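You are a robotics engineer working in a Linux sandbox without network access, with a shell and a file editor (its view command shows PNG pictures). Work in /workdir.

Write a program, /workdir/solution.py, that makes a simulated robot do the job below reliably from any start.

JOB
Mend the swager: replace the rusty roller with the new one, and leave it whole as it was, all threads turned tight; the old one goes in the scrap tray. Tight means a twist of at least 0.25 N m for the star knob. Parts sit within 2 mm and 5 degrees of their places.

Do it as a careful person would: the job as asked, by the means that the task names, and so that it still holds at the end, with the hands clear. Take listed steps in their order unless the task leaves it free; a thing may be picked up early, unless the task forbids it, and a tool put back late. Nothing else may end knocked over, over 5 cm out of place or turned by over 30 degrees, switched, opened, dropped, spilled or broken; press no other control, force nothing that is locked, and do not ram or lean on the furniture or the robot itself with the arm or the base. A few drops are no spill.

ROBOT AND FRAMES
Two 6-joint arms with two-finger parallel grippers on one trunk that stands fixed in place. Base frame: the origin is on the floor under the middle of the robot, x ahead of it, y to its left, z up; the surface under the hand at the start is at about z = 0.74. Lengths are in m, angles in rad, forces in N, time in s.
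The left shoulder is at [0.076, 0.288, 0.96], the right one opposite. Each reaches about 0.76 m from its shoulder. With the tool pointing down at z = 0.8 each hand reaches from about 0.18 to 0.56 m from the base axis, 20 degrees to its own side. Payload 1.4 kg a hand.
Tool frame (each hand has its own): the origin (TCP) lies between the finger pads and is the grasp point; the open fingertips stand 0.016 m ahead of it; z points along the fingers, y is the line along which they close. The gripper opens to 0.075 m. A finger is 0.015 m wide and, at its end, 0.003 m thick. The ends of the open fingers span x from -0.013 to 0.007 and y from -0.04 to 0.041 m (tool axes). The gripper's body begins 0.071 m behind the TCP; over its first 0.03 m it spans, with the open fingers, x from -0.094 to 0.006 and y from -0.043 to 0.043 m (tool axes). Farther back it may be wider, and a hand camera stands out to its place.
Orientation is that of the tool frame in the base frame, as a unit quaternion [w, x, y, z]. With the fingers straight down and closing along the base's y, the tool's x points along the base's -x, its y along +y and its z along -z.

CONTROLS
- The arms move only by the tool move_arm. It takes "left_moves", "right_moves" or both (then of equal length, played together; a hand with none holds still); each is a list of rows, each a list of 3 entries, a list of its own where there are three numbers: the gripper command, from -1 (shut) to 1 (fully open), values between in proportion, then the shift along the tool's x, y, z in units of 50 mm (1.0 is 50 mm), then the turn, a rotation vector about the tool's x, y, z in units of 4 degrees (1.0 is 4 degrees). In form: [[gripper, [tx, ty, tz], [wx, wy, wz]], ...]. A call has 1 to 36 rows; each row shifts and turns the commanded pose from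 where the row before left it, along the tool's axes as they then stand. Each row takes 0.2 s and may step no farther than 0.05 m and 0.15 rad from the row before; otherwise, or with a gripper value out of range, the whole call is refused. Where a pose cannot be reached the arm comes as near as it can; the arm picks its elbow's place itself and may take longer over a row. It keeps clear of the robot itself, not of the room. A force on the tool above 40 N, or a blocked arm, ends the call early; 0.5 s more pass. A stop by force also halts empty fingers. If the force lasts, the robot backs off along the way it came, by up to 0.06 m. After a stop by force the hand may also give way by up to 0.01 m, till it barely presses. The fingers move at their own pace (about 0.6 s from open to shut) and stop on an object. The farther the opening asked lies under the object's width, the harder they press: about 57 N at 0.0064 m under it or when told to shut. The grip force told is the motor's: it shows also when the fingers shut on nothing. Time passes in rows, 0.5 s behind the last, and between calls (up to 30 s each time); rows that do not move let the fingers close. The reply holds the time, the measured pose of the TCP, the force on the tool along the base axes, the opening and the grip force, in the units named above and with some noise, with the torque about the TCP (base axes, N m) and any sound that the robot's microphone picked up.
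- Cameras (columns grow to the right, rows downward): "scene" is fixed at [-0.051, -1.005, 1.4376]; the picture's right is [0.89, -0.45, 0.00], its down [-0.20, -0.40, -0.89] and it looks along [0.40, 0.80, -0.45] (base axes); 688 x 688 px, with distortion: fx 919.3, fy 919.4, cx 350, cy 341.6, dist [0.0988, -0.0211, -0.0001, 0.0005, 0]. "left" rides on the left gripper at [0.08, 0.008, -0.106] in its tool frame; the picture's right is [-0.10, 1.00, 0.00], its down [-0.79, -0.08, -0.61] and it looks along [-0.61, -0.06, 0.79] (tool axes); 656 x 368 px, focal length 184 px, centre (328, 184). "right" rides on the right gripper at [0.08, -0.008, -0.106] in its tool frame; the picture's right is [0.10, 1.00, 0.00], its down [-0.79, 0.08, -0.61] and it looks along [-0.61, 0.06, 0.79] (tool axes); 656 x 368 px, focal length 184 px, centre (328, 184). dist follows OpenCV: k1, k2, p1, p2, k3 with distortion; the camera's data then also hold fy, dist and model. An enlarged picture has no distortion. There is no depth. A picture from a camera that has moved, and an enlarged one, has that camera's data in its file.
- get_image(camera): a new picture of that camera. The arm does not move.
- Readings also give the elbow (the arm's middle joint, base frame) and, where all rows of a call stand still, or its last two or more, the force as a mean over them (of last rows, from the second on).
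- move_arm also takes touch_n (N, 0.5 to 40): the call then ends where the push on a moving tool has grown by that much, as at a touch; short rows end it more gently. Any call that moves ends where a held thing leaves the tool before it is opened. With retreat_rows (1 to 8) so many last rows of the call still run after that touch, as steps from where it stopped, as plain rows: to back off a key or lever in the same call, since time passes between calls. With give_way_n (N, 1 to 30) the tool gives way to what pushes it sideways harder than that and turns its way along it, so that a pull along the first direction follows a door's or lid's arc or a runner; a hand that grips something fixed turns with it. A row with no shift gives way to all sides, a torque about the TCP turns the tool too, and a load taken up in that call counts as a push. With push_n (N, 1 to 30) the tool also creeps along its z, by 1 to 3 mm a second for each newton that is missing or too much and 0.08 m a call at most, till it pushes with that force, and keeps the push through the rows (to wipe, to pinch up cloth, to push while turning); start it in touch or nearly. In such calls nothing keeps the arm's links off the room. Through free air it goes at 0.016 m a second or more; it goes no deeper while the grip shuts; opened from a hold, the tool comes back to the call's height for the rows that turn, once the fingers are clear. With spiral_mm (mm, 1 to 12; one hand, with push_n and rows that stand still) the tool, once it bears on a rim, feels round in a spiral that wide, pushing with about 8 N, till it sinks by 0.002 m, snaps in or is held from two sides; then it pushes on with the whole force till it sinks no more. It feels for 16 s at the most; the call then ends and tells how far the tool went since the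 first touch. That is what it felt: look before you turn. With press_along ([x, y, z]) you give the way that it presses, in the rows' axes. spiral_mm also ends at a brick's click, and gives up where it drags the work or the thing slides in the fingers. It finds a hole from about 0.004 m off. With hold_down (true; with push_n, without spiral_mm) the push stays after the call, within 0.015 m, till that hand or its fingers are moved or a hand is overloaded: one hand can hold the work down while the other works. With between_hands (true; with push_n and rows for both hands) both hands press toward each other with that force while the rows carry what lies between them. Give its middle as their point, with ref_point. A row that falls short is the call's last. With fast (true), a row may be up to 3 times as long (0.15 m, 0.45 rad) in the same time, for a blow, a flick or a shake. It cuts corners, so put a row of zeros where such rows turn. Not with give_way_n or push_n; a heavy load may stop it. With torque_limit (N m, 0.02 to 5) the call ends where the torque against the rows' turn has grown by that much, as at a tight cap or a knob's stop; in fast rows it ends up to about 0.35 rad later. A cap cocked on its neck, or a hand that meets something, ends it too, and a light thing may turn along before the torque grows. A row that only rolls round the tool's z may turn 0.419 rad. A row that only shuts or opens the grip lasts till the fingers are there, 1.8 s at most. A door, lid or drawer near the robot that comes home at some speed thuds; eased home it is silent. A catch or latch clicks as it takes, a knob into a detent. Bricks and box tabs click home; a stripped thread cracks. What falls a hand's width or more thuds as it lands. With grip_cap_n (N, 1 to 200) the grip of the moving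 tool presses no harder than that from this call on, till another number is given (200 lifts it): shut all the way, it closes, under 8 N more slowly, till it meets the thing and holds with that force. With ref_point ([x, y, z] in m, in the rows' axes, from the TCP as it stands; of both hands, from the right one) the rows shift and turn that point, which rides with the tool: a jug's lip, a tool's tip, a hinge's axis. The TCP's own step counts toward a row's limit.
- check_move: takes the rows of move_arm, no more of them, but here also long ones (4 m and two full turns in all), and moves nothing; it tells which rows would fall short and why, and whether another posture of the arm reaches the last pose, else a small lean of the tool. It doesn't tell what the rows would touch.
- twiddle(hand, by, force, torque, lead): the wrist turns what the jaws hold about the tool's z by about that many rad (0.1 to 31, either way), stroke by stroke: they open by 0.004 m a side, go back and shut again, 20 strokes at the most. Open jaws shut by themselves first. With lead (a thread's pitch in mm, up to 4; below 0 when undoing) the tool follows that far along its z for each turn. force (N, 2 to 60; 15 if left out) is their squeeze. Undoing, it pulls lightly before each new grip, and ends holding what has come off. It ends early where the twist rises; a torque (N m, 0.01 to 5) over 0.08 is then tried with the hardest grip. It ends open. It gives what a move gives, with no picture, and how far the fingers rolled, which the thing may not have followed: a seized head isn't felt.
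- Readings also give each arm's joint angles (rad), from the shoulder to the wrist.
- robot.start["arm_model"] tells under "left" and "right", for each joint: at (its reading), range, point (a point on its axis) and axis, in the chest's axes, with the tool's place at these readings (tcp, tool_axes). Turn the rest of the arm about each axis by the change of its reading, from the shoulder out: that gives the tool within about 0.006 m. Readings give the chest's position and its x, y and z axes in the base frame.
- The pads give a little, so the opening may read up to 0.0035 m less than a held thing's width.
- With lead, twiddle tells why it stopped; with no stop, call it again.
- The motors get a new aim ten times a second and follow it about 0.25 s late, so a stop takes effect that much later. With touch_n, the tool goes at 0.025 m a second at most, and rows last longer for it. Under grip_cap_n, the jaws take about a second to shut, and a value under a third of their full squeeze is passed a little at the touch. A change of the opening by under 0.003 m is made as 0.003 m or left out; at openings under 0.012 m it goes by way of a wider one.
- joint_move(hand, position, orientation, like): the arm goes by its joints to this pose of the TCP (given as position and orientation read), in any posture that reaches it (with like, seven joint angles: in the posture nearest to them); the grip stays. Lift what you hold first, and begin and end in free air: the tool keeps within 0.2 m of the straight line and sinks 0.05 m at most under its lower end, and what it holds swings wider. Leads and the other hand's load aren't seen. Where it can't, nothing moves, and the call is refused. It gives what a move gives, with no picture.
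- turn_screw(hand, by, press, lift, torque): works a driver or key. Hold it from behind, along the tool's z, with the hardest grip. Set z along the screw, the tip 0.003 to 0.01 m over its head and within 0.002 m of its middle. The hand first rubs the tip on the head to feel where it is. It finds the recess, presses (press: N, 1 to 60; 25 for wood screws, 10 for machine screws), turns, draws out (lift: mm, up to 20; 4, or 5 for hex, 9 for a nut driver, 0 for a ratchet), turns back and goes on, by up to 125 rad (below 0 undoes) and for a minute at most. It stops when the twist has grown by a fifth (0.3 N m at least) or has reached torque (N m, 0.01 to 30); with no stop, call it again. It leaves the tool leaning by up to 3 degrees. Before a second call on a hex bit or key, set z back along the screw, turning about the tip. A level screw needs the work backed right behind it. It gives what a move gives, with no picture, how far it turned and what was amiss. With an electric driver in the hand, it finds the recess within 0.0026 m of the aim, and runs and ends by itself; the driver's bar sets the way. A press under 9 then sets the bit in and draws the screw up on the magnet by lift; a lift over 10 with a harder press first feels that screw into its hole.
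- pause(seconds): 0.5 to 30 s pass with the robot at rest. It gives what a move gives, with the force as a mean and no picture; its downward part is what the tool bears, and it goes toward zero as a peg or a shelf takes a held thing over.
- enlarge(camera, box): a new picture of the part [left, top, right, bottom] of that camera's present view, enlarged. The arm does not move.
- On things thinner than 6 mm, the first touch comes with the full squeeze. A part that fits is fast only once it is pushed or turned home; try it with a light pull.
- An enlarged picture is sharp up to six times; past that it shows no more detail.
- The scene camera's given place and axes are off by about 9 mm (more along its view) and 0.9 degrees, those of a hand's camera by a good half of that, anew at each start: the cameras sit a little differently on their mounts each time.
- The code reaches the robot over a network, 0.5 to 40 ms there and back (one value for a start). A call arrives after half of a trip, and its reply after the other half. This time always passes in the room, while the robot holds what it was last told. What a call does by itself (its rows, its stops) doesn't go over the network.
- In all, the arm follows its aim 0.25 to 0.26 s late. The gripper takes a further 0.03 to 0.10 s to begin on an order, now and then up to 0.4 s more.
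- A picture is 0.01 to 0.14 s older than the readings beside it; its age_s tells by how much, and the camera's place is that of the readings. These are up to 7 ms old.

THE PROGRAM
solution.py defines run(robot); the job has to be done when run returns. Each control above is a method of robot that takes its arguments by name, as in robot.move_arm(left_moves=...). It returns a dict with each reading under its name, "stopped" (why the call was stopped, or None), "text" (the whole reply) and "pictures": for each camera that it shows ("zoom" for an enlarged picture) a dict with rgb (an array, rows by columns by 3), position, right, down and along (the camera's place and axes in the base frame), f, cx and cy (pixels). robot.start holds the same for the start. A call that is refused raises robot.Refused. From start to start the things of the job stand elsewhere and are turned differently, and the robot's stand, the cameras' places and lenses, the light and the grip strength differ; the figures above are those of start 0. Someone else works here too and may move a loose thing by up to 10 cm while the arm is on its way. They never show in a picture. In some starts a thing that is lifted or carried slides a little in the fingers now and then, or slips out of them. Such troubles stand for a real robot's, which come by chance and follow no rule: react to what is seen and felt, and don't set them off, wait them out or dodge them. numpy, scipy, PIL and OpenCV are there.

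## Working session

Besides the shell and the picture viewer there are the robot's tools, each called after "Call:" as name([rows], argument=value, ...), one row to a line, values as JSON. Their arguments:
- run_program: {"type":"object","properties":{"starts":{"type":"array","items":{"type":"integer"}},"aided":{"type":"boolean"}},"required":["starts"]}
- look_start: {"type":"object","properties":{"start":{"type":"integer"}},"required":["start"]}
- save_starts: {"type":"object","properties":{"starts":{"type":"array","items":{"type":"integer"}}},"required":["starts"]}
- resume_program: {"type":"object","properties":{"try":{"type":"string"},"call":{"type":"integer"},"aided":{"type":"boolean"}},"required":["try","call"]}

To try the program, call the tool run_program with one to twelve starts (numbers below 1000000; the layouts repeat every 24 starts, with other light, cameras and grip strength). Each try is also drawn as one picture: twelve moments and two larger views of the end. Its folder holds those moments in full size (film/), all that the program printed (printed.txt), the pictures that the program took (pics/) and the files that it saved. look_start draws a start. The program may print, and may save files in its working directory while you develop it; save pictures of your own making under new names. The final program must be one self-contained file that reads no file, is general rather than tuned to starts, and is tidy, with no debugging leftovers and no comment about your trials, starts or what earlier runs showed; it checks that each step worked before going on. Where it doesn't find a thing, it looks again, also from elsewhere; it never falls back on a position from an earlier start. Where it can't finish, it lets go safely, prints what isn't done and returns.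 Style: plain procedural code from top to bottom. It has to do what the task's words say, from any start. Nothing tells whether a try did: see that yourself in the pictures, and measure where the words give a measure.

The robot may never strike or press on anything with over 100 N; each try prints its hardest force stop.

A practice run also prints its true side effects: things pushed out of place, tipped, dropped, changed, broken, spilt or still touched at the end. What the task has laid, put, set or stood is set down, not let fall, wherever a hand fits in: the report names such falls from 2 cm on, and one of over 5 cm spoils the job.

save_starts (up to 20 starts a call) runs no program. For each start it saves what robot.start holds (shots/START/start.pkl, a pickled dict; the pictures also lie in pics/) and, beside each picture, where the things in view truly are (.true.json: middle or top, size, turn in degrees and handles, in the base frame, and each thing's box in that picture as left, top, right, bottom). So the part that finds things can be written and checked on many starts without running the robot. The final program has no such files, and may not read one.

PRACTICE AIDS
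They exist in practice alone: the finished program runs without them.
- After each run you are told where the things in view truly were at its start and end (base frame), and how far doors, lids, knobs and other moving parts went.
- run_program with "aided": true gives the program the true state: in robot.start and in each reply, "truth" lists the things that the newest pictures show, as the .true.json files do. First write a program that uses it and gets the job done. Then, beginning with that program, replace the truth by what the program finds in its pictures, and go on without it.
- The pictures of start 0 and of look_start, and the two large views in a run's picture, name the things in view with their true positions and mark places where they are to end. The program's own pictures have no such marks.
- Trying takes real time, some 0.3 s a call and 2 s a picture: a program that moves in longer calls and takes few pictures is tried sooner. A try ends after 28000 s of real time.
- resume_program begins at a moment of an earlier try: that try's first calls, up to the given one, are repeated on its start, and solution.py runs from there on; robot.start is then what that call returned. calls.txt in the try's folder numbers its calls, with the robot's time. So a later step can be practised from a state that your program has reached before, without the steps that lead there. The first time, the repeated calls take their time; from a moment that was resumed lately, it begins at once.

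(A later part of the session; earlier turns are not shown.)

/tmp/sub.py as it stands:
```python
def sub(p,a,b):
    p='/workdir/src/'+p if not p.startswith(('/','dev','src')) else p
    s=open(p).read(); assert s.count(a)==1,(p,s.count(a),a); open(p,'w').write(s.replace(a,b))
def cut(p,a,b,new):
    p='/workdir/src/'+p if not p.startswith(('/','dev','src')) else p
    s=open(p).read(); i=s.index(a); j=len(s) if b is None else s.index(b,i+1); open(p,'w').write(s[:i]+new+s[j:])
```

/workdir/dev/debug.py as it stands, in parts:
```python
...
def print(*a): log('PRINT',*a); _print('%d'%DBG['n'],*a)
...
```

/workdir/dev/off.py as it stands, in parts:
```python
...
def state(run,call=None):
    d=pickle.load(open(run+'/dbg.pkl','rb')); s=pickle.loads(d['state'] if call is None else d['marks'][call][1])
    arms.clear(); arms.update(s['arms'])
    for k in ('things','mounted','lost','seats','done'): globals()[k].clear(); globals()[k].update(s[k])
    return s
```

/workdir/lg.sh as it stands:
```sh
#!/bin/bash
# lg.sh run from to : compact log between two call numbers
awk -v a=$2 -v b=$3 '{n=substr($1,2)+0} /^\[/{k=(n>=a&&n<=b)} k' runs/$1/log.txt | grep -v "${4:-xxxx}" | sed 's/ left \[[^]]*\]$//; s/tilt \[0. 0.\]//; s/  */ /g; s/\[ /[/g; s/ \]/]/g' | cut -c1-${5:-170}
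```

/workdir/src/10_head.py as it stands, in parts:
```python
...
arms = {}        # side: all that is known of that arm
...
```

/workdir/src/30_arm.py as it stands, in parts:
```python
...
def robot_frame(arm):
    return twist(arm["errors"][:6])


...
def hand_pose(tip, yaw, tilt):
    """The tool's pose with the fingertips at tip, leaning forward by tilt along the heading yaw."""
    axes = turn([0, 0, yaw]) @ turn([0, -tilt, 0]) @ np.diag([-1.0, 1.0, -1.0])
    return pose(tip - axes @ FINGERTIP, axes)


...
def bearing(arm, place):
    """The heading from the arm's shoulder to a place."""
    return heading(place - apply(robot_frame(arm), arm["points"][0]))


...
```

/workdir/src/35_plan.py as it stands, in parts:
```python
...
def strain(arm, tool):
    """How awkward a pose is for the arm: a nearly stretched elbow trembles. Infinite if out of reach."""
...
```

```bash
cd /workdir && cat src/90_run.py; cat dev/debug.py; cat mk.sh
```

```text
# ---------------------------------------------------------------- the job

def goal_of(name):
    return at_height({**lost, **things}["tray"], 0.004) if name == "rusty roller" else seats[name]


def take_off(name):
    park(pick(name, None), goal_of(name))


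def deliver(name):
    """Brings a part to its goal; where one grasp will not do, by way of the bench."""
    if plan(name, things[name], goal_of(name))[0] > 1.5:
        take_off(name)
    arm = pick(name, goal_of(name))
    if name == "rusty roller":
        scrap(arm)
    else:
        mount(arm, seats[name])


def tighten():
    arm = approach("knob", None)
    grip(arm, "knob")
    screw_on_knob(arm)


def check_tray():
    """Takes the hands clear and looks whether the old roller is still in the tray."""
    done.add("checked")
    for arm in arms.values():
        rest(arm)
    arm = min(arms.values(), key=lambda arm: apart(tool_pose(arm), things["tray"]))
    view = photograph(arm)
    for name in ("tray", "rusty roller"):
        if not any(look_at(arm, name, guess, 0.025) for guess in [things[name]] + guesses(view, name)):
            print("The %s is not to be made out in the last look." % name)


def next_step():
    """What the state of things calls for: a step and its arguments, or None at the end."""
    if not seats:
        return (get_bearings,)
    for arm in arms.values():
        if arm["held"]:
            return park, arm, goal_of(arm["held"])
    for name in lost:
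        return search, name
    for name in PARTS:
        if name not in mounted and things[name][2, 3] > 0.028:
            return take_off, name
    for name in reversed(STACK):
        if name in mounted and "rusty roller" in mounted:
            return take_off, name
    if not scrapped():
        return deliver, "rusty roller"
    for name in ["new roller"] + STACK:
        if name not in mounted:
            return deliver, name
    if "tight" not in done:
        return (tighten,)
    return None if "checked" in done else (check_tray,)


def back_off(arm):
    """Brings a hand up into free air after a step has failed."""
    if arm["held"]:
        rise(arm, clear_height(arm["held"], held_pose(arm)) + 0.015)
    elif hand_angles(tool_pose(arm))[0][2] < 0.17:
        if arm["opening"] == 0 and arm["width"] > 0.015:
            rise(arm, 0)
            set_fingers(arm, arm["width"] + 0.016)
        rise(arm, 0.05)
        set_fingers(arm, FULL_OPENING)


def put_down_here(arm):
    """The last resort for a part in the hand: straight down until it rests."""
    name = arm["held"]
    go(arm, raised(tool_pose(arm), -0.01))
    for _ in range(30):
        if sink(arm, 0.008) < 0.002:
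            break
    let_go(arm, name, held_pose(arm))


def attempt(robot, step, *arguments):
    """Runs a step; tells whether it worked."""
    try:
        step(*arguments)
        return True
    except Astray as astray:
        name = astray.args[0]
        print("The %s %s." % astray.args)
        mounted.discard(name)
        lost[name] = things.pop(name)
    except (Trouble, robot.Refused, np.linalg.LinAlgError) as trouble:
        print("A step failed: %s." % trouble)
    return False


def run(robot):
    for record in (arms, things, lost, seats, mounted, done):
        record.clear()
    arms.update({side: new_arm(robot, side) for side in ("left", "right")})
    failures = 0
    for _ in range(70):
        step = next_step()
        if step is None or failures >= 12:
            break
        if not attempt(robot, *step):
            failures += 1
            for arm in arms.values():
                attempt(robot, back_off, arm)
    for arm in arms.values():
        if arm["held"]:
            attempt(robot, park, arm, goal_of(arm["held"]))
        if arm["held"]:
            attempt(robot, put_down_here, arm)
        attempt(robot, rest, arm)
    undone = ["the %s is not on the swager" % name for name in ["new roller"] + STACK if name not in mounted]
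    undone += ["the rusty roller is not in the tray"] * (not seats or not scrapped())
    undone += ["the knob is not tightened"] * ("tight" not in done)
    print("Not done: %s." % "; ".join(undone) if undone else "The swager is mended.")

# ======== development only
import pickle, time, traceback
np.set_printoptions(precision=2, suppress=True, linewidth=200)
DBG = dict(n=0, p=0, truth={}, S=None, clock=0, sight=[], views=[], marks={}, calls=[], rating=0)
def mmdeg(six): return np.r_[six[:3]*1000, np.degrees(six[3:])].round(1)
class Spy:
    def __init__(s, r):
        s.r=r; s.start=r.start; s.Refused=r.Refused; s.note(r.start)
        if 'RESUME' in globals(): restore(s)
    def note(s, rep):
        for t in rep.get('truth', []):
            if 'centre' in t:
                n=t['name']
                if n=='bronze collar' and DBG['S'] is not None and abs(t['centre'][1]-DBG['S'][1]+.078)<.004 and abs(t['centre'][0]-DBG['S'][0])<.004: continue
                DBG['truth'][n]=t
                if n=='black roller' and DBG['S'] is None: DBG['S']=np.array(t['centre'])+[0,.078,-.052]
    def __getattr__(s, k):
        f=getattr(s.r,k)
        def g(**kw):
            rep=f(**kw); DBG['calls'].append((k,kw,{a:b for a,b in rep.items() if a not in ('pictures','truth')})); DBG['n']+=1; DBG['p']+=k in ('get_image','enlarge'); s.note(rep); DBG['clock']=rep.get('clock',DBG['clock']); DBG['last']=rep
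            extra=[l for l in rep['text'].split('\n') if not l.startswith(('left','right','chest','clock','stopped')) and 'times; it has' not in l]
            if rep['stopped'] or (extra and k not in ('get_image','enlarge')): log('!',(rep['stopped'] or '')[:90],extra)
            return rep
        return g
LOG=[]
def log(*a): LOG.append(' '.join(map(str,(f"[{DBG['n']} {DBG['clock']:.0f}s]",)+a)))
_print=print
def print(*a): log('PRINT',*a); _print('%d'%DBG['n'],*a)
TN={'knob':'star knob','bar':'bridge bar','disc':'beading disc','spacer':'ring spacer','collar':'bronze collar','tray':'scrap tray'}
def truth(name):
    t=DBG['truth'].get(TN.get(name,name))
    return None if t is None or DBG['S'] is None else ((np.array(t['centre'])-DBG['S'])*1000).round().astype(int).tolist()+[int(t['yaw']),t['tilt']]
_fit=fit
def fit(view, groups, *a, **k):
    p0=dict(view['poses']); res=_fit(view, groups, *a, **k); DBG['share']=res[0].mean(),len(res[0])
    DBG['views'].append(dict(n=DBG['n'],p=view['p'],f=view['f'],centre=view['centre'],eye=view['eye'],before=p0,poses=dict(view['poses']),groups=groups,share=DBG['share']))
    return res
_photo=photograph
def photograph(arm,*a,**k):
    view=_photo(arm,*a,**k); view['p']=DBG['p']
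    DBG['views'].append(dict(n=DBG['n'],p=DBG['p'],f=view['f'],centre=view['centre'],eye=view['eye'],before=dict(view['poses']),poses=dict(view['poses']),groups=None,side=arm['side'],held=arm['held'],truth={n:truth(n) for n in SHAPES}))
    return view
_learn=learn_errors
def learn_errors(arm, tool, weight):
    e=gap(tool_pose(arm),tool); _learn(arm,tool,weight)
    DBG['sight'].append(dict(side=arm['side'],joints=arm['joints'].copy(),tool=tool,weight=weight,held=arm['held'],n=DBG['n']))
    log('sight',arm['side'],'%.2f/%d'%DBG['share'],'innov',mmdeg(e),'rest',mmdeg(gap(tool_pose(arm),tool))[:3])
STATE=('things','mounted','lost','seats','done')
def snapshot():
    return pickle.dumps(dict(arms={h:{k:v for k,v in a.items() if k!='robot'} for h,a in arms.items()},S=DBG['S'],n=DBG['n'],truth=DBG['truth'],**{k:globals()[k] for k in STATE}))
def mark(tag):
    DBG['marks'][DBG['n']]=(tag,snapshot()); log('==',tag)
def restore(robot):
    import base64,zlib
    d=pickle.loads(zlib.decompress(base64.b64decode(RESUME))); DBG['S']=d['S']; DBG['n']=d['n']; DBG['truth']={**d.get('truth',{}),**DBG['truth']}
    for h,a in d['arms'].items(): arms[h]=dict(a,robot=robot)
    for k in STATE: globals()[k].clear(); globals()[k].update(d[k])
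_new_arm=new_arm
def new_arm(robot,side):
    if 'RESUME' not in globals(): return _new_arm(robot,side)
    restore(robot); return arms[side]
def st(arm,tag):
    tip,yaw,tilt=hand_angles(tool_pose(arm))
    log(tag,'tip',(tip*1000).round(1),'yaw %.1f tilt %.1f'%(np.degrees(wrapped(yaw)),np.degrees(tilt)),'w %.1f'%(arm['width']*1000),'F',arm['force'],'T',arm['torque'])
_run=run
def run(robot):
    t=time.time()
    try: _run(Spy(robot))
    except Exception as e: log(traceback.format_exc()); print('EXC',repr(e),[f.name for f in traceback.extract_tb(e.__traceback__)][2:])
    pickle.dump(dict(views=DBG['views'],sight=DBG['sight'],S=DBG['S'],marks=DBG['marks'],calls=DBG['calls'],state=snapshot()),open('dbg.pkl','wb'))
    log('real time',round(time.time()-t),'cpu',round(time.process_time())); open('log.txt','w').write('\n'.join(LOG)+'\n')
MID={'knob':14.2,'bar':5,'collar':16.5,'spacer':7,'disc':21.5,'rusty roller':12,'new roller':12,'tray':12}
def vs(name,P):
    t=truth(name); c=apply(P,[0,0,MID[name]/1000])*1000
    return f"{name} {c.round(1)} tilt {np.degrees(P[2,:2]).round(1)} yaw {np.degrees(heading(P[:,0])):.0f}"+('' if t is None else f" true {t} err {(c-t[:3]).round(1)}")
def wrap(fn,after=None,before=None):
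    f=globals()[fn]
    def g(*a,**k):
        c=before(*a) if before else None
        r=f(*a,**k)
        if after: after(r,*a)
        return r
    g.__name__=fn; globals()[fn]=g
def lag(arm): return mmdeg(gap(aimed_pose(arm),tool_pose(arm)))[:3]
wrap('attempt',None,lambda robot,step,*a: step.__name__ not in ('back_off','rest') and mark(step.__name__+' '+' '.join(x for x in a if isinstance(x,str))))
wrap('measure',lambda r,*a: DBG.update(rating=r))
wrap('look_at',lambda r,arm,name,*a: log('look_at',r,'%.2f'%DBG['rating'],vs(name,things[name] if r else a[0])))
wrap('look_at_held',lambda r,arm: log('held %.2f'%r,'moved',mmdeg(gap(np.eye(4),inverse(DBG['g'])@arm['grasp']))[[0,2,4]],vs(arm['held'],held_pose(arm))),lambda arm: DBG.update(g=arm['grasp']))
wrap('line_up',lambda r,arm,*a: log('lined',vs(arm['held'],held_pose(arm))),lambda arm,*a: mark('line up '+arm['held']))
wrap('stir',lambda r,arm,*a: log('stirred %.1f'%(r*1000),'lag',lag(arm),(held_pose(arm)[:3,3]*1000).round(1)))
wrap('slide_down',lambda r,arm,*a: log('slid',r,'lag',lag(arm),vs(arm['held'],held_pose(arm))))
wrap('review',lambda r,arm: r and log('REVIEW changed'))
wrap('pick',lambda arm,*a: log('lifted, sag',lag(arm),'F',arm['force']))
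wrap('travel',lambda r,arm,*a: log('carried' if arm['held'] else 'went',arm['side'],'sag',lag(arm)))
wrap('let_go',lambda r,arm,*a: log('let go, lag',lag(arm)),lambda arm,*a: st(arm,'release'))
wrap('approach',lambda arm,*a: st(arm,'approached '+arm['side']))
wrap('settle',lambda r,arm,*a: r or st(arm,'UNSETTLED'))
wrap('swing',lambda r,arm,*a: st(arm,'swing z %.1f'%(things['knob'][2,3]*1000)))
wrap('pull_tight',lambda r,arm,drag: log('pull_tight',r,'drag %.2f'%drag,'T',arm['torque']))
#!/bin/bash
# mk.sh [experiment.py|-] [run_dir call|end]: development build
cd /workdir; E=$1; [ "$E" = "-" ] && E=""
cat src/*.py $E dev/debug.py > solution.py
if [ -n "$2" ]; then python - $2 $3 <<'EOF2'
import sys,pickle,zlib,base64
d=pickle.load(open('runs/'+sys.argv[1]+'/dbg.pkl','rb'))
st=d['state'] if sys.argv[2]=='end' else d['marks'][int(sys.argv[2])][1]
open('solution.py','a').write('RESUME=%r\n'%base64.b64encode(zlib.compress(st)).decode())
EOF2
fi
python -c "import solution"
```

```bash
cd /workdir/dev && cat off.py sub.py v_fit.py; ls; ls ../runs | tail -30; cd .. && ./lg.sh 024_start19 335 375 '' 170
```

```text
# offline helpers: exec the sources, rebuild views from saved pictures
import glob, json, pickle, sys
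import numpy as np, cv2
from PIL import Image
exec(''.join(open(f).read() for f in sorted(glob.glob('/workdir/src/*.py'))))
np.set_printoptions(precision=2, suppress=True, linewidth=200)
def mmdeg(six): return np.r_[six[:3]*1000, np.degrees(six[3:])].round(2)
def overlay(view, names=None, k=2, reach=3):
    im=cv2.resize(view['rgb'],None,fx=k,fy=k,interpolation=cv2.INTER_CUBIC)
    im=np.clip(im*(115/max(np.median(im),30)),0,255).astype(np.uint8)
    m=outline(view,set(view['poses']) if names is None else names)
    if len(m['points']):
        off,r=find_edges(view,m,reach)
        for uv,o,w in zip(m['pixels'],off,r):
            c=(0,255,0) if w>.1 and abs(o)<1.3 else ((255,0,255) if w>.1 else (0,255,255))
            cv2.circle(im,tuple(np.rint(((uv+.5)*k-.5)*8).astype(int)),7,c,-1,cv2.LINE_AA,3)
    return im
def load(run):
    d=pickle.load(open(run+'/dbg.pkl','rb'))
    calls=[int(l.split()[0]) for l in open(run+'/calls.txt') if 'enlarge' in l or 'get_image' in l]
    files=sorted((f for f in glob.glob(run+'/pics/*.png') if '/000_' not in f),key=lambda f:int(f.split('/')[-1].split('_')[0]))
    for v in d['views']:
        v['file']=files[v['p']-1] if 'p' in v else files[calls.index(v['n'])]
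    return d
def pic(v, before=False):
    w=dict(v); w['rgb']=np.array(Image.open(v['file']).convert('RGB')); w['poses']=dict(v['before' if before else 'poses']); balance(w); return w
def save(ims,name='/tmp/a.png',cols=1):
    if not isinstance(ims,list): ims=[ims]
    while len(ims)%cols: ims.append(np.zeros_like(ims[0]))
    Image.fromarray(np.vstack([np.hstack(ims[i:i+cols]) for i in range(0,len(ims),cols)])).save(name)
def state(run,call=None):
    d=pickle.load(open(run+'/dbg.pkl','rb')); s=pickle.loads(d['state'] if call is None else d['marks'][call][1])
    arms.clear(); arms.update(s['arms'])
    for k in ('things','mounted','lost','seats','done'): globals()[k].clear(); globals()[k].update(s[k])
    return s
def path(p):
    p = '/workdir/' + p if p.startswith('dev/') else '/workdir/src/' + p
    return p if p.endswith('.py') else p + '.py'
def sub(p,a,b):
    p=path(p); s=open(p).read(); assert s.count(a)==1,(p,s.count(a),a); open(p,'w').write(s.replace(a,b))
def cut(p,a,b,new):
    p=path(p); s=open(p).read(); i=s.index(a); j=len(s) if b is None else s.index(b,i+1); open(p,'w').write(s[:i]+new+s[j:])
from off import *
ims=[]
for a in sys.argv[1:]:
    run,n=a.split(':'); d=load(glob.glob('../runs/'+run.replace('_','_start'))[0]); n=int(n)
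    vs=[v for v in d['views'] if v['groups'] is not None and v['n']==n]
    v=max(vs,key=lambda v:v['share'][0]) if vs else [v for v in d['views'] if v['n']==n][0]
    w=pic(v); ims.append(overlay(w,{m for g in v['groups'] for m in g[0]} if vs else None,k=1))
save(ims,cols=2)
cal0.py
cs.py
debug.py
e1.py
e2.py
e3.py
fin.py
fv.py
geo.py
geo2.py
kin.py
off.py
plot.py
q.py
rect.py
src_017
st.py
stiff.py
sub.py
t_bias.py
t_cal.py
t_fin.py
t_held.py
t_look.py
t_plan.py
t_reach.py
t_sight.py
t_slip.py
v0.py
v_fit.py
v_look.py
x1.py
x2.py
x3.py
x4.py
x5.py
x6.py
x7.py
017_start5
017_start8
018_start1
019_start1
020_start1
021_start1
021_start2
021_start5
022_start0
022_start3
022_start4
022_start6
022_start7
022_start8
023_start10
023_start11
023_start12
023_start13
023_start14
023_start15
023_start16
023_start9
024_start17
024_start18
024_start19
024_start20
024_start21
024_start22
024_start23
024_start9
[335 484s] stirred 7.8 lag [1. -0.4 2.2] [0. -0.1 88.6]
[337 485s] sight left 0.96/382 innov [-0. -0.1 0.1 0. -0. -0.] rest [-0. -0. 0.]
[337 485s] slid True lag [1. -0.5 4.5] spacer [0.1 -0.3 90.5] tilt [-0.2 0.] yaw -30 true [0, 0, 91, -91, 0] err [0.1 -0.3 -0.5]
[337 485s] release tip [-0.3 0.1 88.9] yaw -30.0 tilt 17.3 w 30.7 F [0.3 0.3 -0.5] T [0. 0.01 -0.01]
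[340 488s] let go, lag [-0.9 0.3 -3.3]
[340 488s] == deliver collar
[341 492s] went left sag [0. -2.7 1.7]
[343 492s] look_at True 1.00 collar [3.8 301. 16.1] yaw 15 true [5, 296, 16, -60, 0] err [-1.2 5. 0.1]
[347 496s] approached left tip [3. 301.3 15.] yaw 15.1 tilt 17.2 w 39.7 F [-1.4 -0.6 0.2] T [0. 0.02 -0.05]
[350 499s] held 1.00 moved [0.4 0.1 0.2] collar [3. 300.5 37.5] tilt [-1. -0.2] yaw 15 true [3, 297, 38, -59, 1] err [0. 3.5 -0.5]
[350 499s] lifted, sag [-0.6 -0.8 -4.7] F [0.1 0.2 -1.5]
[351 501s] ! stopped in row 10 (left hand): the held thing left the tool; the commanded pose is now the ['heard: thud']
[351 501s] PRINT The collar slipped out of the fingers.
[353 504s] == search collar
[355 504s] look_at False 0.31 collar [-26.5 153.2 16.5] yaw 34 true [-27, 149, 12, -56, 90] err [0.5 4.2 4.5]
[357 504s] look_at False 0.23 collar [-32.7 122.7 16.5] yaw 59 true [-27, 149, 12, -56, 90] err [-5.7 -26.3 4.5]
[358 507s] went left sag [0.6 -0.3 -0.7]
[360 507s] look_at False 0.21 collar [-29.6 158.4 16.5] yaw 28 true [-27, 149, 12, -56, 90] err [-2.6 9.4 4.5]
[361 509s] went right sag [1. -0.2 -0.6]
[363 509s] look_at False 0.24 collar [-32.5 122.2 16.5] yaw 50 true [-27, 149, 12, -56, 90] err [-5.5 -26.8 4.5]
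[364 512s] went left sag [-2.1 -0.9 3.8]
[366 512s] look_at False 0.38 collar [-26. 151.3 16.5] yaw 34 true [-27, 149, 12, -56, 90] err [1. 2.3 4.5]
[367 515s] went left sag [-0.2 -0.6 0.6]
[368 518s] went right sag [-5.1 1.6 -0.5]
[370 518s] look_at False 0.00 collar [-26.9 142.9 16.5] yaw 37 true [-27, 149, 12, -56, 90] err [0.1 -6.1 4.5]
[371 521s] went right sag [3.6 -1.1 -1.8]
[372 523s] went left sag [0.3 0.5 -1.5]
[374 523s] look_at False 0.24 collar [-25.6 152.1 16.5] yaw 35 true [-27, 149, 12, -56, 90] err [1.4 3.1 4.5]
[375 526s] went left sag [5.3 -1. 1.1]
```

```bash
cd /workdir && git -C /workdir status 2>/dev/null | head -1; cp -r src dev/src_024b; cd dev && cat > q.py <<'EOF'
from off import *
state('../runs/024_start19',353)
arm=arms['left']
print(arm['range'], robot_frame(arm)[:3,3])
for tilt in (-0.68,-0.55,0.78):
  for dy in (0,0.8,-0.8,1.5,-1.5):
    print('tilt',tilt,'heading off',dy)
    for x in np.arange(0.06,-0.25,-0.06):
        row=''
        for y in np.arange(0.55,-0.2,-0.05):
            p=np.array([x,y,0.009]); s=strain(arm,hand_pose(p,bearing(arm,p)+dy,tilt))
            row+=' ... ' if s==np.inf else '%4.1f '%s
        print('%5.2f'%x,row)
EOF
python q.py; python v_fit.py 024_19:355 024_19:360 024_19:366 024_19:370
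```

```text
[[-2.58  3.02]
 [-1.54  2.06]
 [ 0.03  3.05]
 [-1.54  1.54]
 [ 0.03  3.11]
 [-2.06  2.06]] [-0.44 -0.1  -0.74]
tilt -0.68 heading off 0
 0.06  ...  ...  ...  ...  ...  ...  ...  ...  ...  ...  ...  ...  ...  ...  ... 
 0.00  ...  ...  ...  ...  ...  ...  ...  ...  ...  ...  ...  ...  ...  ...  ... 
-0.06  ...  ...  ...  ...  ...  ...  ...  ...  ...  ...  ...  ...  ...  ...  ... 
-0.12  ...  ...  ...  ...  ...  ...  0.0  0.0  0.0  0.0  ...  ...  ...  ...  ... 
-0.18  ...  ...  ...  ...  0.0  0.0  0.0  0.0  0.0  0.0  0.0  ...  ...  ...  ... 
-0.24  ...  ...  ...  0.0  0.0  0.0  0.0  0.0  0.0  0.0  0.0  0.0  ...  ...  ... 
tilt -0.68 heading off 0.8
 0.06  ...  ...  ...  ...  ...  ...  ...  ...  ...  ...  ...  ...  ...  ...  ... 
 0.00  ...  ...  ...  ...  ...  ...  ...  ...  ...  ...  ...  ...  ...  ...  ... 
-0.06  ...  ...  ...  ...  ...  ...  0.1  0.1  0.1  ...  ...  ...  ...  ...  ... 
-0.12  ...  ...  ...  0.1  0.1  0.1  0.1  0.1  0.1  0.1  0.1  0.1  ...  ...  ... 
-0.18  ...  ...  0.1  0.1  0.1  0.1  0.1  0.1  0.1  0.1  0.1  0.1  0.1  ...  ... 
-0.24  ...  ...  0.1  0.1  0.1  0.1  0.1  0.1  0.1  0.1  0.1  0.1  0.1  0.1  ... 
tilt -0.68 heading off -0.8
 0.06  ...  ...  ...  ...  ...  ...  ...  ...  ...  ...  ...  ...  ...  ...  ... 
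 0.00  ...  ...  ...  ...  ...  ...  ...  ...  ...  ...  ...  ...  ...  ...  ... 
-0.06  ...  ...  ...  ...  ...  ...  0.1  0.1  0.1  ...  ...  ...  ...  ...  ... 
-0.12  ...  ...  ...  0.1  0.1  0.1  0.1  0.1  0.1  0.1  0.1  0.1  ...  ...  ... 
-0.18  ...  ...  0.1  0.1  0.1  0.1  0.1  0.1  0.1  0.1  0.1  0.1  0.1  ...  ... 
-0.24  ...  ...  0.1  0.1  0.1  0.1  0.1  0.1  0.1  0.1  0.1  0.1  0.1  0.1  ... 
tilt -0.68 heading off 1.5
 0.06  ...  ...  ...  ...  1.2  0.7  0.5  0.4  0.5  0.6  1.2  ...  ...  ...  ... 
 0.00  ...  ...  0.8  0.3  0.3  0.3  0.3  0.3  0.3  0.3  0.3  0.3  0.7  ...  ... 
-0.06  ...  0.4  0.3  0.3  0.3  0.3  0.3  0.3  0.3  0.3  0.3  0.3  0.3  0.4  ... 
-0.12  0.4  0.3  0.3  0.3  0.3  0.3  0.3  0.3  0.3  0.3  0.3  0.3  0.3  0.3  0.3 
-0.18  0.3  0.3  0.3  0.3  0.3  0.3  0.3  0.3  0.3  0.3  0.3  0.3  0.3  0.3  0.3 
-0.24  0.3  0.3  0.3  0.3  0.3  0.3  0.3  0.3  0.3  0.3  0.3  0.3  0.3  0.3  0.3 
tilt -0.68 heading off -1.5
 0.06  ...  ...  ...  ...  1.2  0.7  0.5  0.4  0.5  0.6  1.2  ...  ...  ...  ... 
 0.00  ...  ...  0.8  0.3  0.3  0.3  0.3  0.3  0.3  0.3  0.3  0.3  0.7  ...  ... 
-0.06  ...  0.4  0.3  0.3  0.3  0.3  0.3  0.3  0.3  0.3  0.3  0.3  0.3  0.4  ... 
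-0.12  0.4  0.3  0.3  0.3  0.3  0.3  0.3  0.3  0.3  0.3  0.3  0.3  0.3  0.3  0.3 
-0.18  0.3  0.3  0.3  0.3  0.3  0.3  0.3  0.3  0.3  0.3  0.3  0.3  0.3  0.3  0.3 
-0.24  0.3  0.3  0.3  0.3  0.3  0.3  0.3  0.3  0.3  0.3  0.3  0.3  0.3  0.3  0.3 
tilt -0.55 heading off 0
 0.06  ...  ...  ...  ...  ...  ...  ...  ...  ...  ...  ...  ...  ...  ...  ... 
 0.00  ...  ...  ...  ...  ...  ...  ...  ...  ...  ...  ...  ...  ...  ...  ... 
-0.06  ...  ...  ...  ...  ...  ...  ...  0.1  ...  ...  ...  ...  ...  ...  ... 
-0.12  ...  ...  ...  ...  0.0  0.0  0.0  0.0  0.0  0.0  0.0  ...  ...  ...  ... 
-0.18  ...  ...  ...  0.0  0.0  0.0  0.0  0.0  0.0  0.0  0.0  0.0  0.1  ...  ... 
-0.24  ...  ...  0.0  0.0  0.0  0.0  0.0  0.0  0.0  0.0  0.0  0.0  0.0  ...  ... 
tilt -0.55 heading off 0.8
 0.06  ...  ...  ...  ...  ...  ...  ...  ...  ...  ...  ...  ...  ...  ...  ... 
 0.00  ...  ...  ...  ...  ...  ...  ...  ...  ...  ...  ...  ...  ...  ...  ... 
-0.06  ...  ...  ...  ...  0.1  0.1  0.1  0.1  0.1  0.1  0.1  ...  ...  ...  ... 
-0.12  ...  ...  0.2  0.1  0.1  0.1  0.1  0.1  0.1  0.1  0.1  0.1  0.2  ...  ... 
-0.18  ...  0.2  0.1  0.1  0.1  0.1  0.1  0.1  0.1  0.1  0.1  0.1  0.1  0.2  ... 
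-0.24  ...  0.1  0.1  0.1  0.1  0.1  0.1  0.1  0.1  0.1  0.1  0.1  0.1  0.1  ... 
tilt -0.55 heading off -0.8
 0.06  ...  ...  ...  ...  ...  ...  ...  ...  ...  ...  ...  ...  ...  ...  ... 
 0.00  ...  ...  ...  ...  ...  ...  ...  ...  ...  ...  ...  ...  ...  ...  ... 
-0.06  ...  ...  ...  ...  0.1  0.1  0.1  0.1  0.1  0.1  0.1  ...  ...  ...  ... 
-0.12  ...  ...  0.2  0.1  0.1  0.1  0.1  0.1  0.1  0.1  0.1  0.1  0.2  ...  ... 
-0.18  ...  0.2  0.1  0.1  0.1  0.1  0.1  0.1  0.1  0.1  0.1  0.1  0.1  0.2  ... 
-0.24  ...  0.1  0.1  0.1  0.1  0.1  0.1  0.1  0.1  0.1  0.1  0.1  0.1  0.1  ... 
tilt -0.55 heading off 1.5
 0.06  ...  ...  ...  1.7  0.7  0.4  0.3  0.3  0.3  0.4  0.6  1.5  ...  ...  ... 
 0.00  ...  ...  0.5  0.3  0.3  0.3  0.3  0.3  0.3  0.3  0.3  0.3  0.4  1.5  ... 
-0.06  1.1  0.3  0.3  0.3  0.3  0.3  0.3  0.3  0.3  0.3  0.3  0.3  0.3  0.3  0.9 
-0.12  0.3  0.3  0.3  0.3  0.3  0.3  0.3  0.3  0.3  0.3  0.3  0.3  0.3  0.3  0.3 
-0.18  0.3  0.3  0.3  0.3  0.3  0.3  0.3  0.3  0.3  0.3  0.3  0.3  0.3  0.3  0.3 
-0.24  0.3  0.3  0.3  0.3  0.3  0.3  0.4  0.4  0.4  0.3  0.3  0.3  0.3  0.3  0.3 
tilt -0.55 heading off -1.5
 0.06  ...  ...  ...  1.7  0.7  0.4  0.3  0.3  0.3  0.4  0.6  1.5  ...  ...  ... 
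 0.00  ...  ...  0.5  0.3  0.3  0.3  0.3  0.3  0.3  0.3  0.3  0.3  0.4  1.5  ... 
-0.06  1.1  0.3  0.3  0.3  0.3  0.3  0.3  0.3  0.3  0.3  0.3  0.3  0.3  0.3  0.9 
-0.12  0.3  0.3  0.3  0.3  0.3  0.3  0.3  0.3  0.3  0.3  0.3  0.3  0.3  0.3  0.3 
-0.18  0.3  0.3  0.3  0.3  0.3  0.3  0.3  0.3  0.3  0.3  0.3  0.3  0.3  0.3  0.3 
-0.24  0.3  0.3  0.3  0.3  0.3  0.3  0.4  0.4  0.4  0.3  0.3  0.3  0.3  0.3  0.3 
tilt 0.78 heading off 0
 0.06  0.0  0.0  0.0  0.0  0.0  0.0  0.0  0.0  0.0  0.0  0.0  0.0  0.0  0.0  0.0 
 0.00  0.0  0.0  0.0  0.0  0.0  0.1  0.1  0.1  0.1  0.1  0.0  0.0  0.0  0.0  0.0 
-0.06  0.0  0.0  0.0  0.1  0.2  0.3  0.3  0.3  0.3  0.3  0.2  0.1  0.1  0.0  0.0 
-0.12  0.0  0.1  0.2  0.3  0.4  0.6  ...  ...  ...  0.6  0.4  0.3  0.2  0.1  0.0 
-0.18  0.1  0.2  0.3  0.5  ...  ...  ...  ...  ...  ...  ...  0.5  0.4  0.2  0.1 
-0.24  0.1  0.3  0.5  ...  ...  ...  ...  ...  ...  ...  ...  ...  0.5  0.3  0.1 
tilt 0.78 heading off 0.8
 0.06  0.1  0.1  0.1  0.1  0.1  0.1  0.1  0.1  0.1  0.1  0.1  0.1  0.1  0.1  0.1 
 0.00  0.1  0.1  0.1  0.1  0.1  0.1  0.1  0.1  0.1  0.1  0.1  0.1  0.1  0.1  0.1 
-0.06  0.1  0.1  0.1  0.1  0.1  0.2  0.2  0.2  0.2  0.2  0.1  0.1  0.1  0.1  0.1 
-0.12  0.1  0.1  0.1  0.2  0.2  0.3  0.4  0.4  0.4  0.3  0.3  0.2  0.1  0.1  0.1 
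-0.18  0.1  0.1  0.2  0.3  0.4  0.5  0.6  0.6  0.6  0.5  0.4  0.3  0.2  0.1  0.1 
-0.24  0.1  0.2  0.3  0.4  0.6  ...  ...  ...  ...  ...  0.6  0.5  0.3  0.2  0.1 
tilt 0.78 heading off -0.8
 0.06  0.1  0.1  0.1  0.1  0.1  0.1  0.1  0.1  0.1  0.1  0.1  0.1  0.1  0.1  0.1 
 0.00  0.1  0.1  0.1  0.1  0.1  0.1  0.1  0.1  0.1  0.1  0.1  0.1  0.1  0.1  0.1 
-0.06  0.1  0.1  0.1  0.1  0.1  0.2  0.2  0.2  0.2  0.2  0.1  0.1  0.1  0.1  0.1 
-0.12  0.1  0.1  0.1  0.2  0.2  0.3  0.4  0.4  0.4  0.3  0.3  0.2  0.1  0.1  0.1 
-0.18  0.1  0.1  0.2  0.3  0.4  0.5  0.6  0.6  0.6  0.5  0.4  0.3  0.2  0.1  0.1 
-0.24  0.1  0.2  0.3  0.4  0.6  ...  ...  ...  ...  ...  0.6  0.5  0.3  0.2  0.1 
tilt 0.78 heading off 1.5
 0.06  ...  ...  1.2  0.4  0.3  0.3  0.3  0.3  0.3  0.3  0.3  0.4  1.1  ...  ... 
 0.00  ...  0.5  0.3  0.3  0.3  0.3  0.3  0.3  0.3  0.3  0.3  0.3  0.3  0.4  ... 
-0.06  0.3  0.3  0.3  0.3  0.3  0.3  0.3  0.3  0.3  0.3  0.3  0.3  0.3  0.3  0.3 
-0.12  0.3  0.3  0.3  0.3  0.3  0.3  ...  ...  ...  0.3  0.3  0.3  0.3  0.3  0.3 
-0.18  0.3  0.3  0.3  0.3  ...  ...  ...  ...  ...  ...  ...  0.3  0.3  0.3  0.3 
-0.24  0.3  0.3  0.3  ...  ...  ...  ...  ...  ...  ...  ...  ...  0.3  0.3  0.3 
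tilt 0.78 heading off -1.5
 0.06  ...  ...  1.2  0.4  0.3  0.3  0.3  0.3  0.3  0.3  0.3  0.4  1.1  ...  ... 
 0.00  ...  0.5  0.3  0.3  0.3  0.3  0.3  0.3  0.3  0.3  0.3  0.3  0.3  0.4  ... 
-0.06  0.3  0.3  0.3  0.3  0.3  0.3  0.3  0.3  0.3  0.3  0.3  0.3  0.3  0.3  0.3 
-0.12  0.3  0.3  0.3  0.3  0.3  0.3  ...  ...  ...  0.3  0.3  0.3  0.3  0.3  0.3 
-0.18  0.3  0.3  0.3  0.3  ...  ...  ...  ...  ...  ...  ...  0.3  0.3  0.3  0.3 
-0.24  0.3  0.3  0.3  ...  ...  ...  ...  ...  ...  ...  ...  ...  0.3  0.3  0.3 
```

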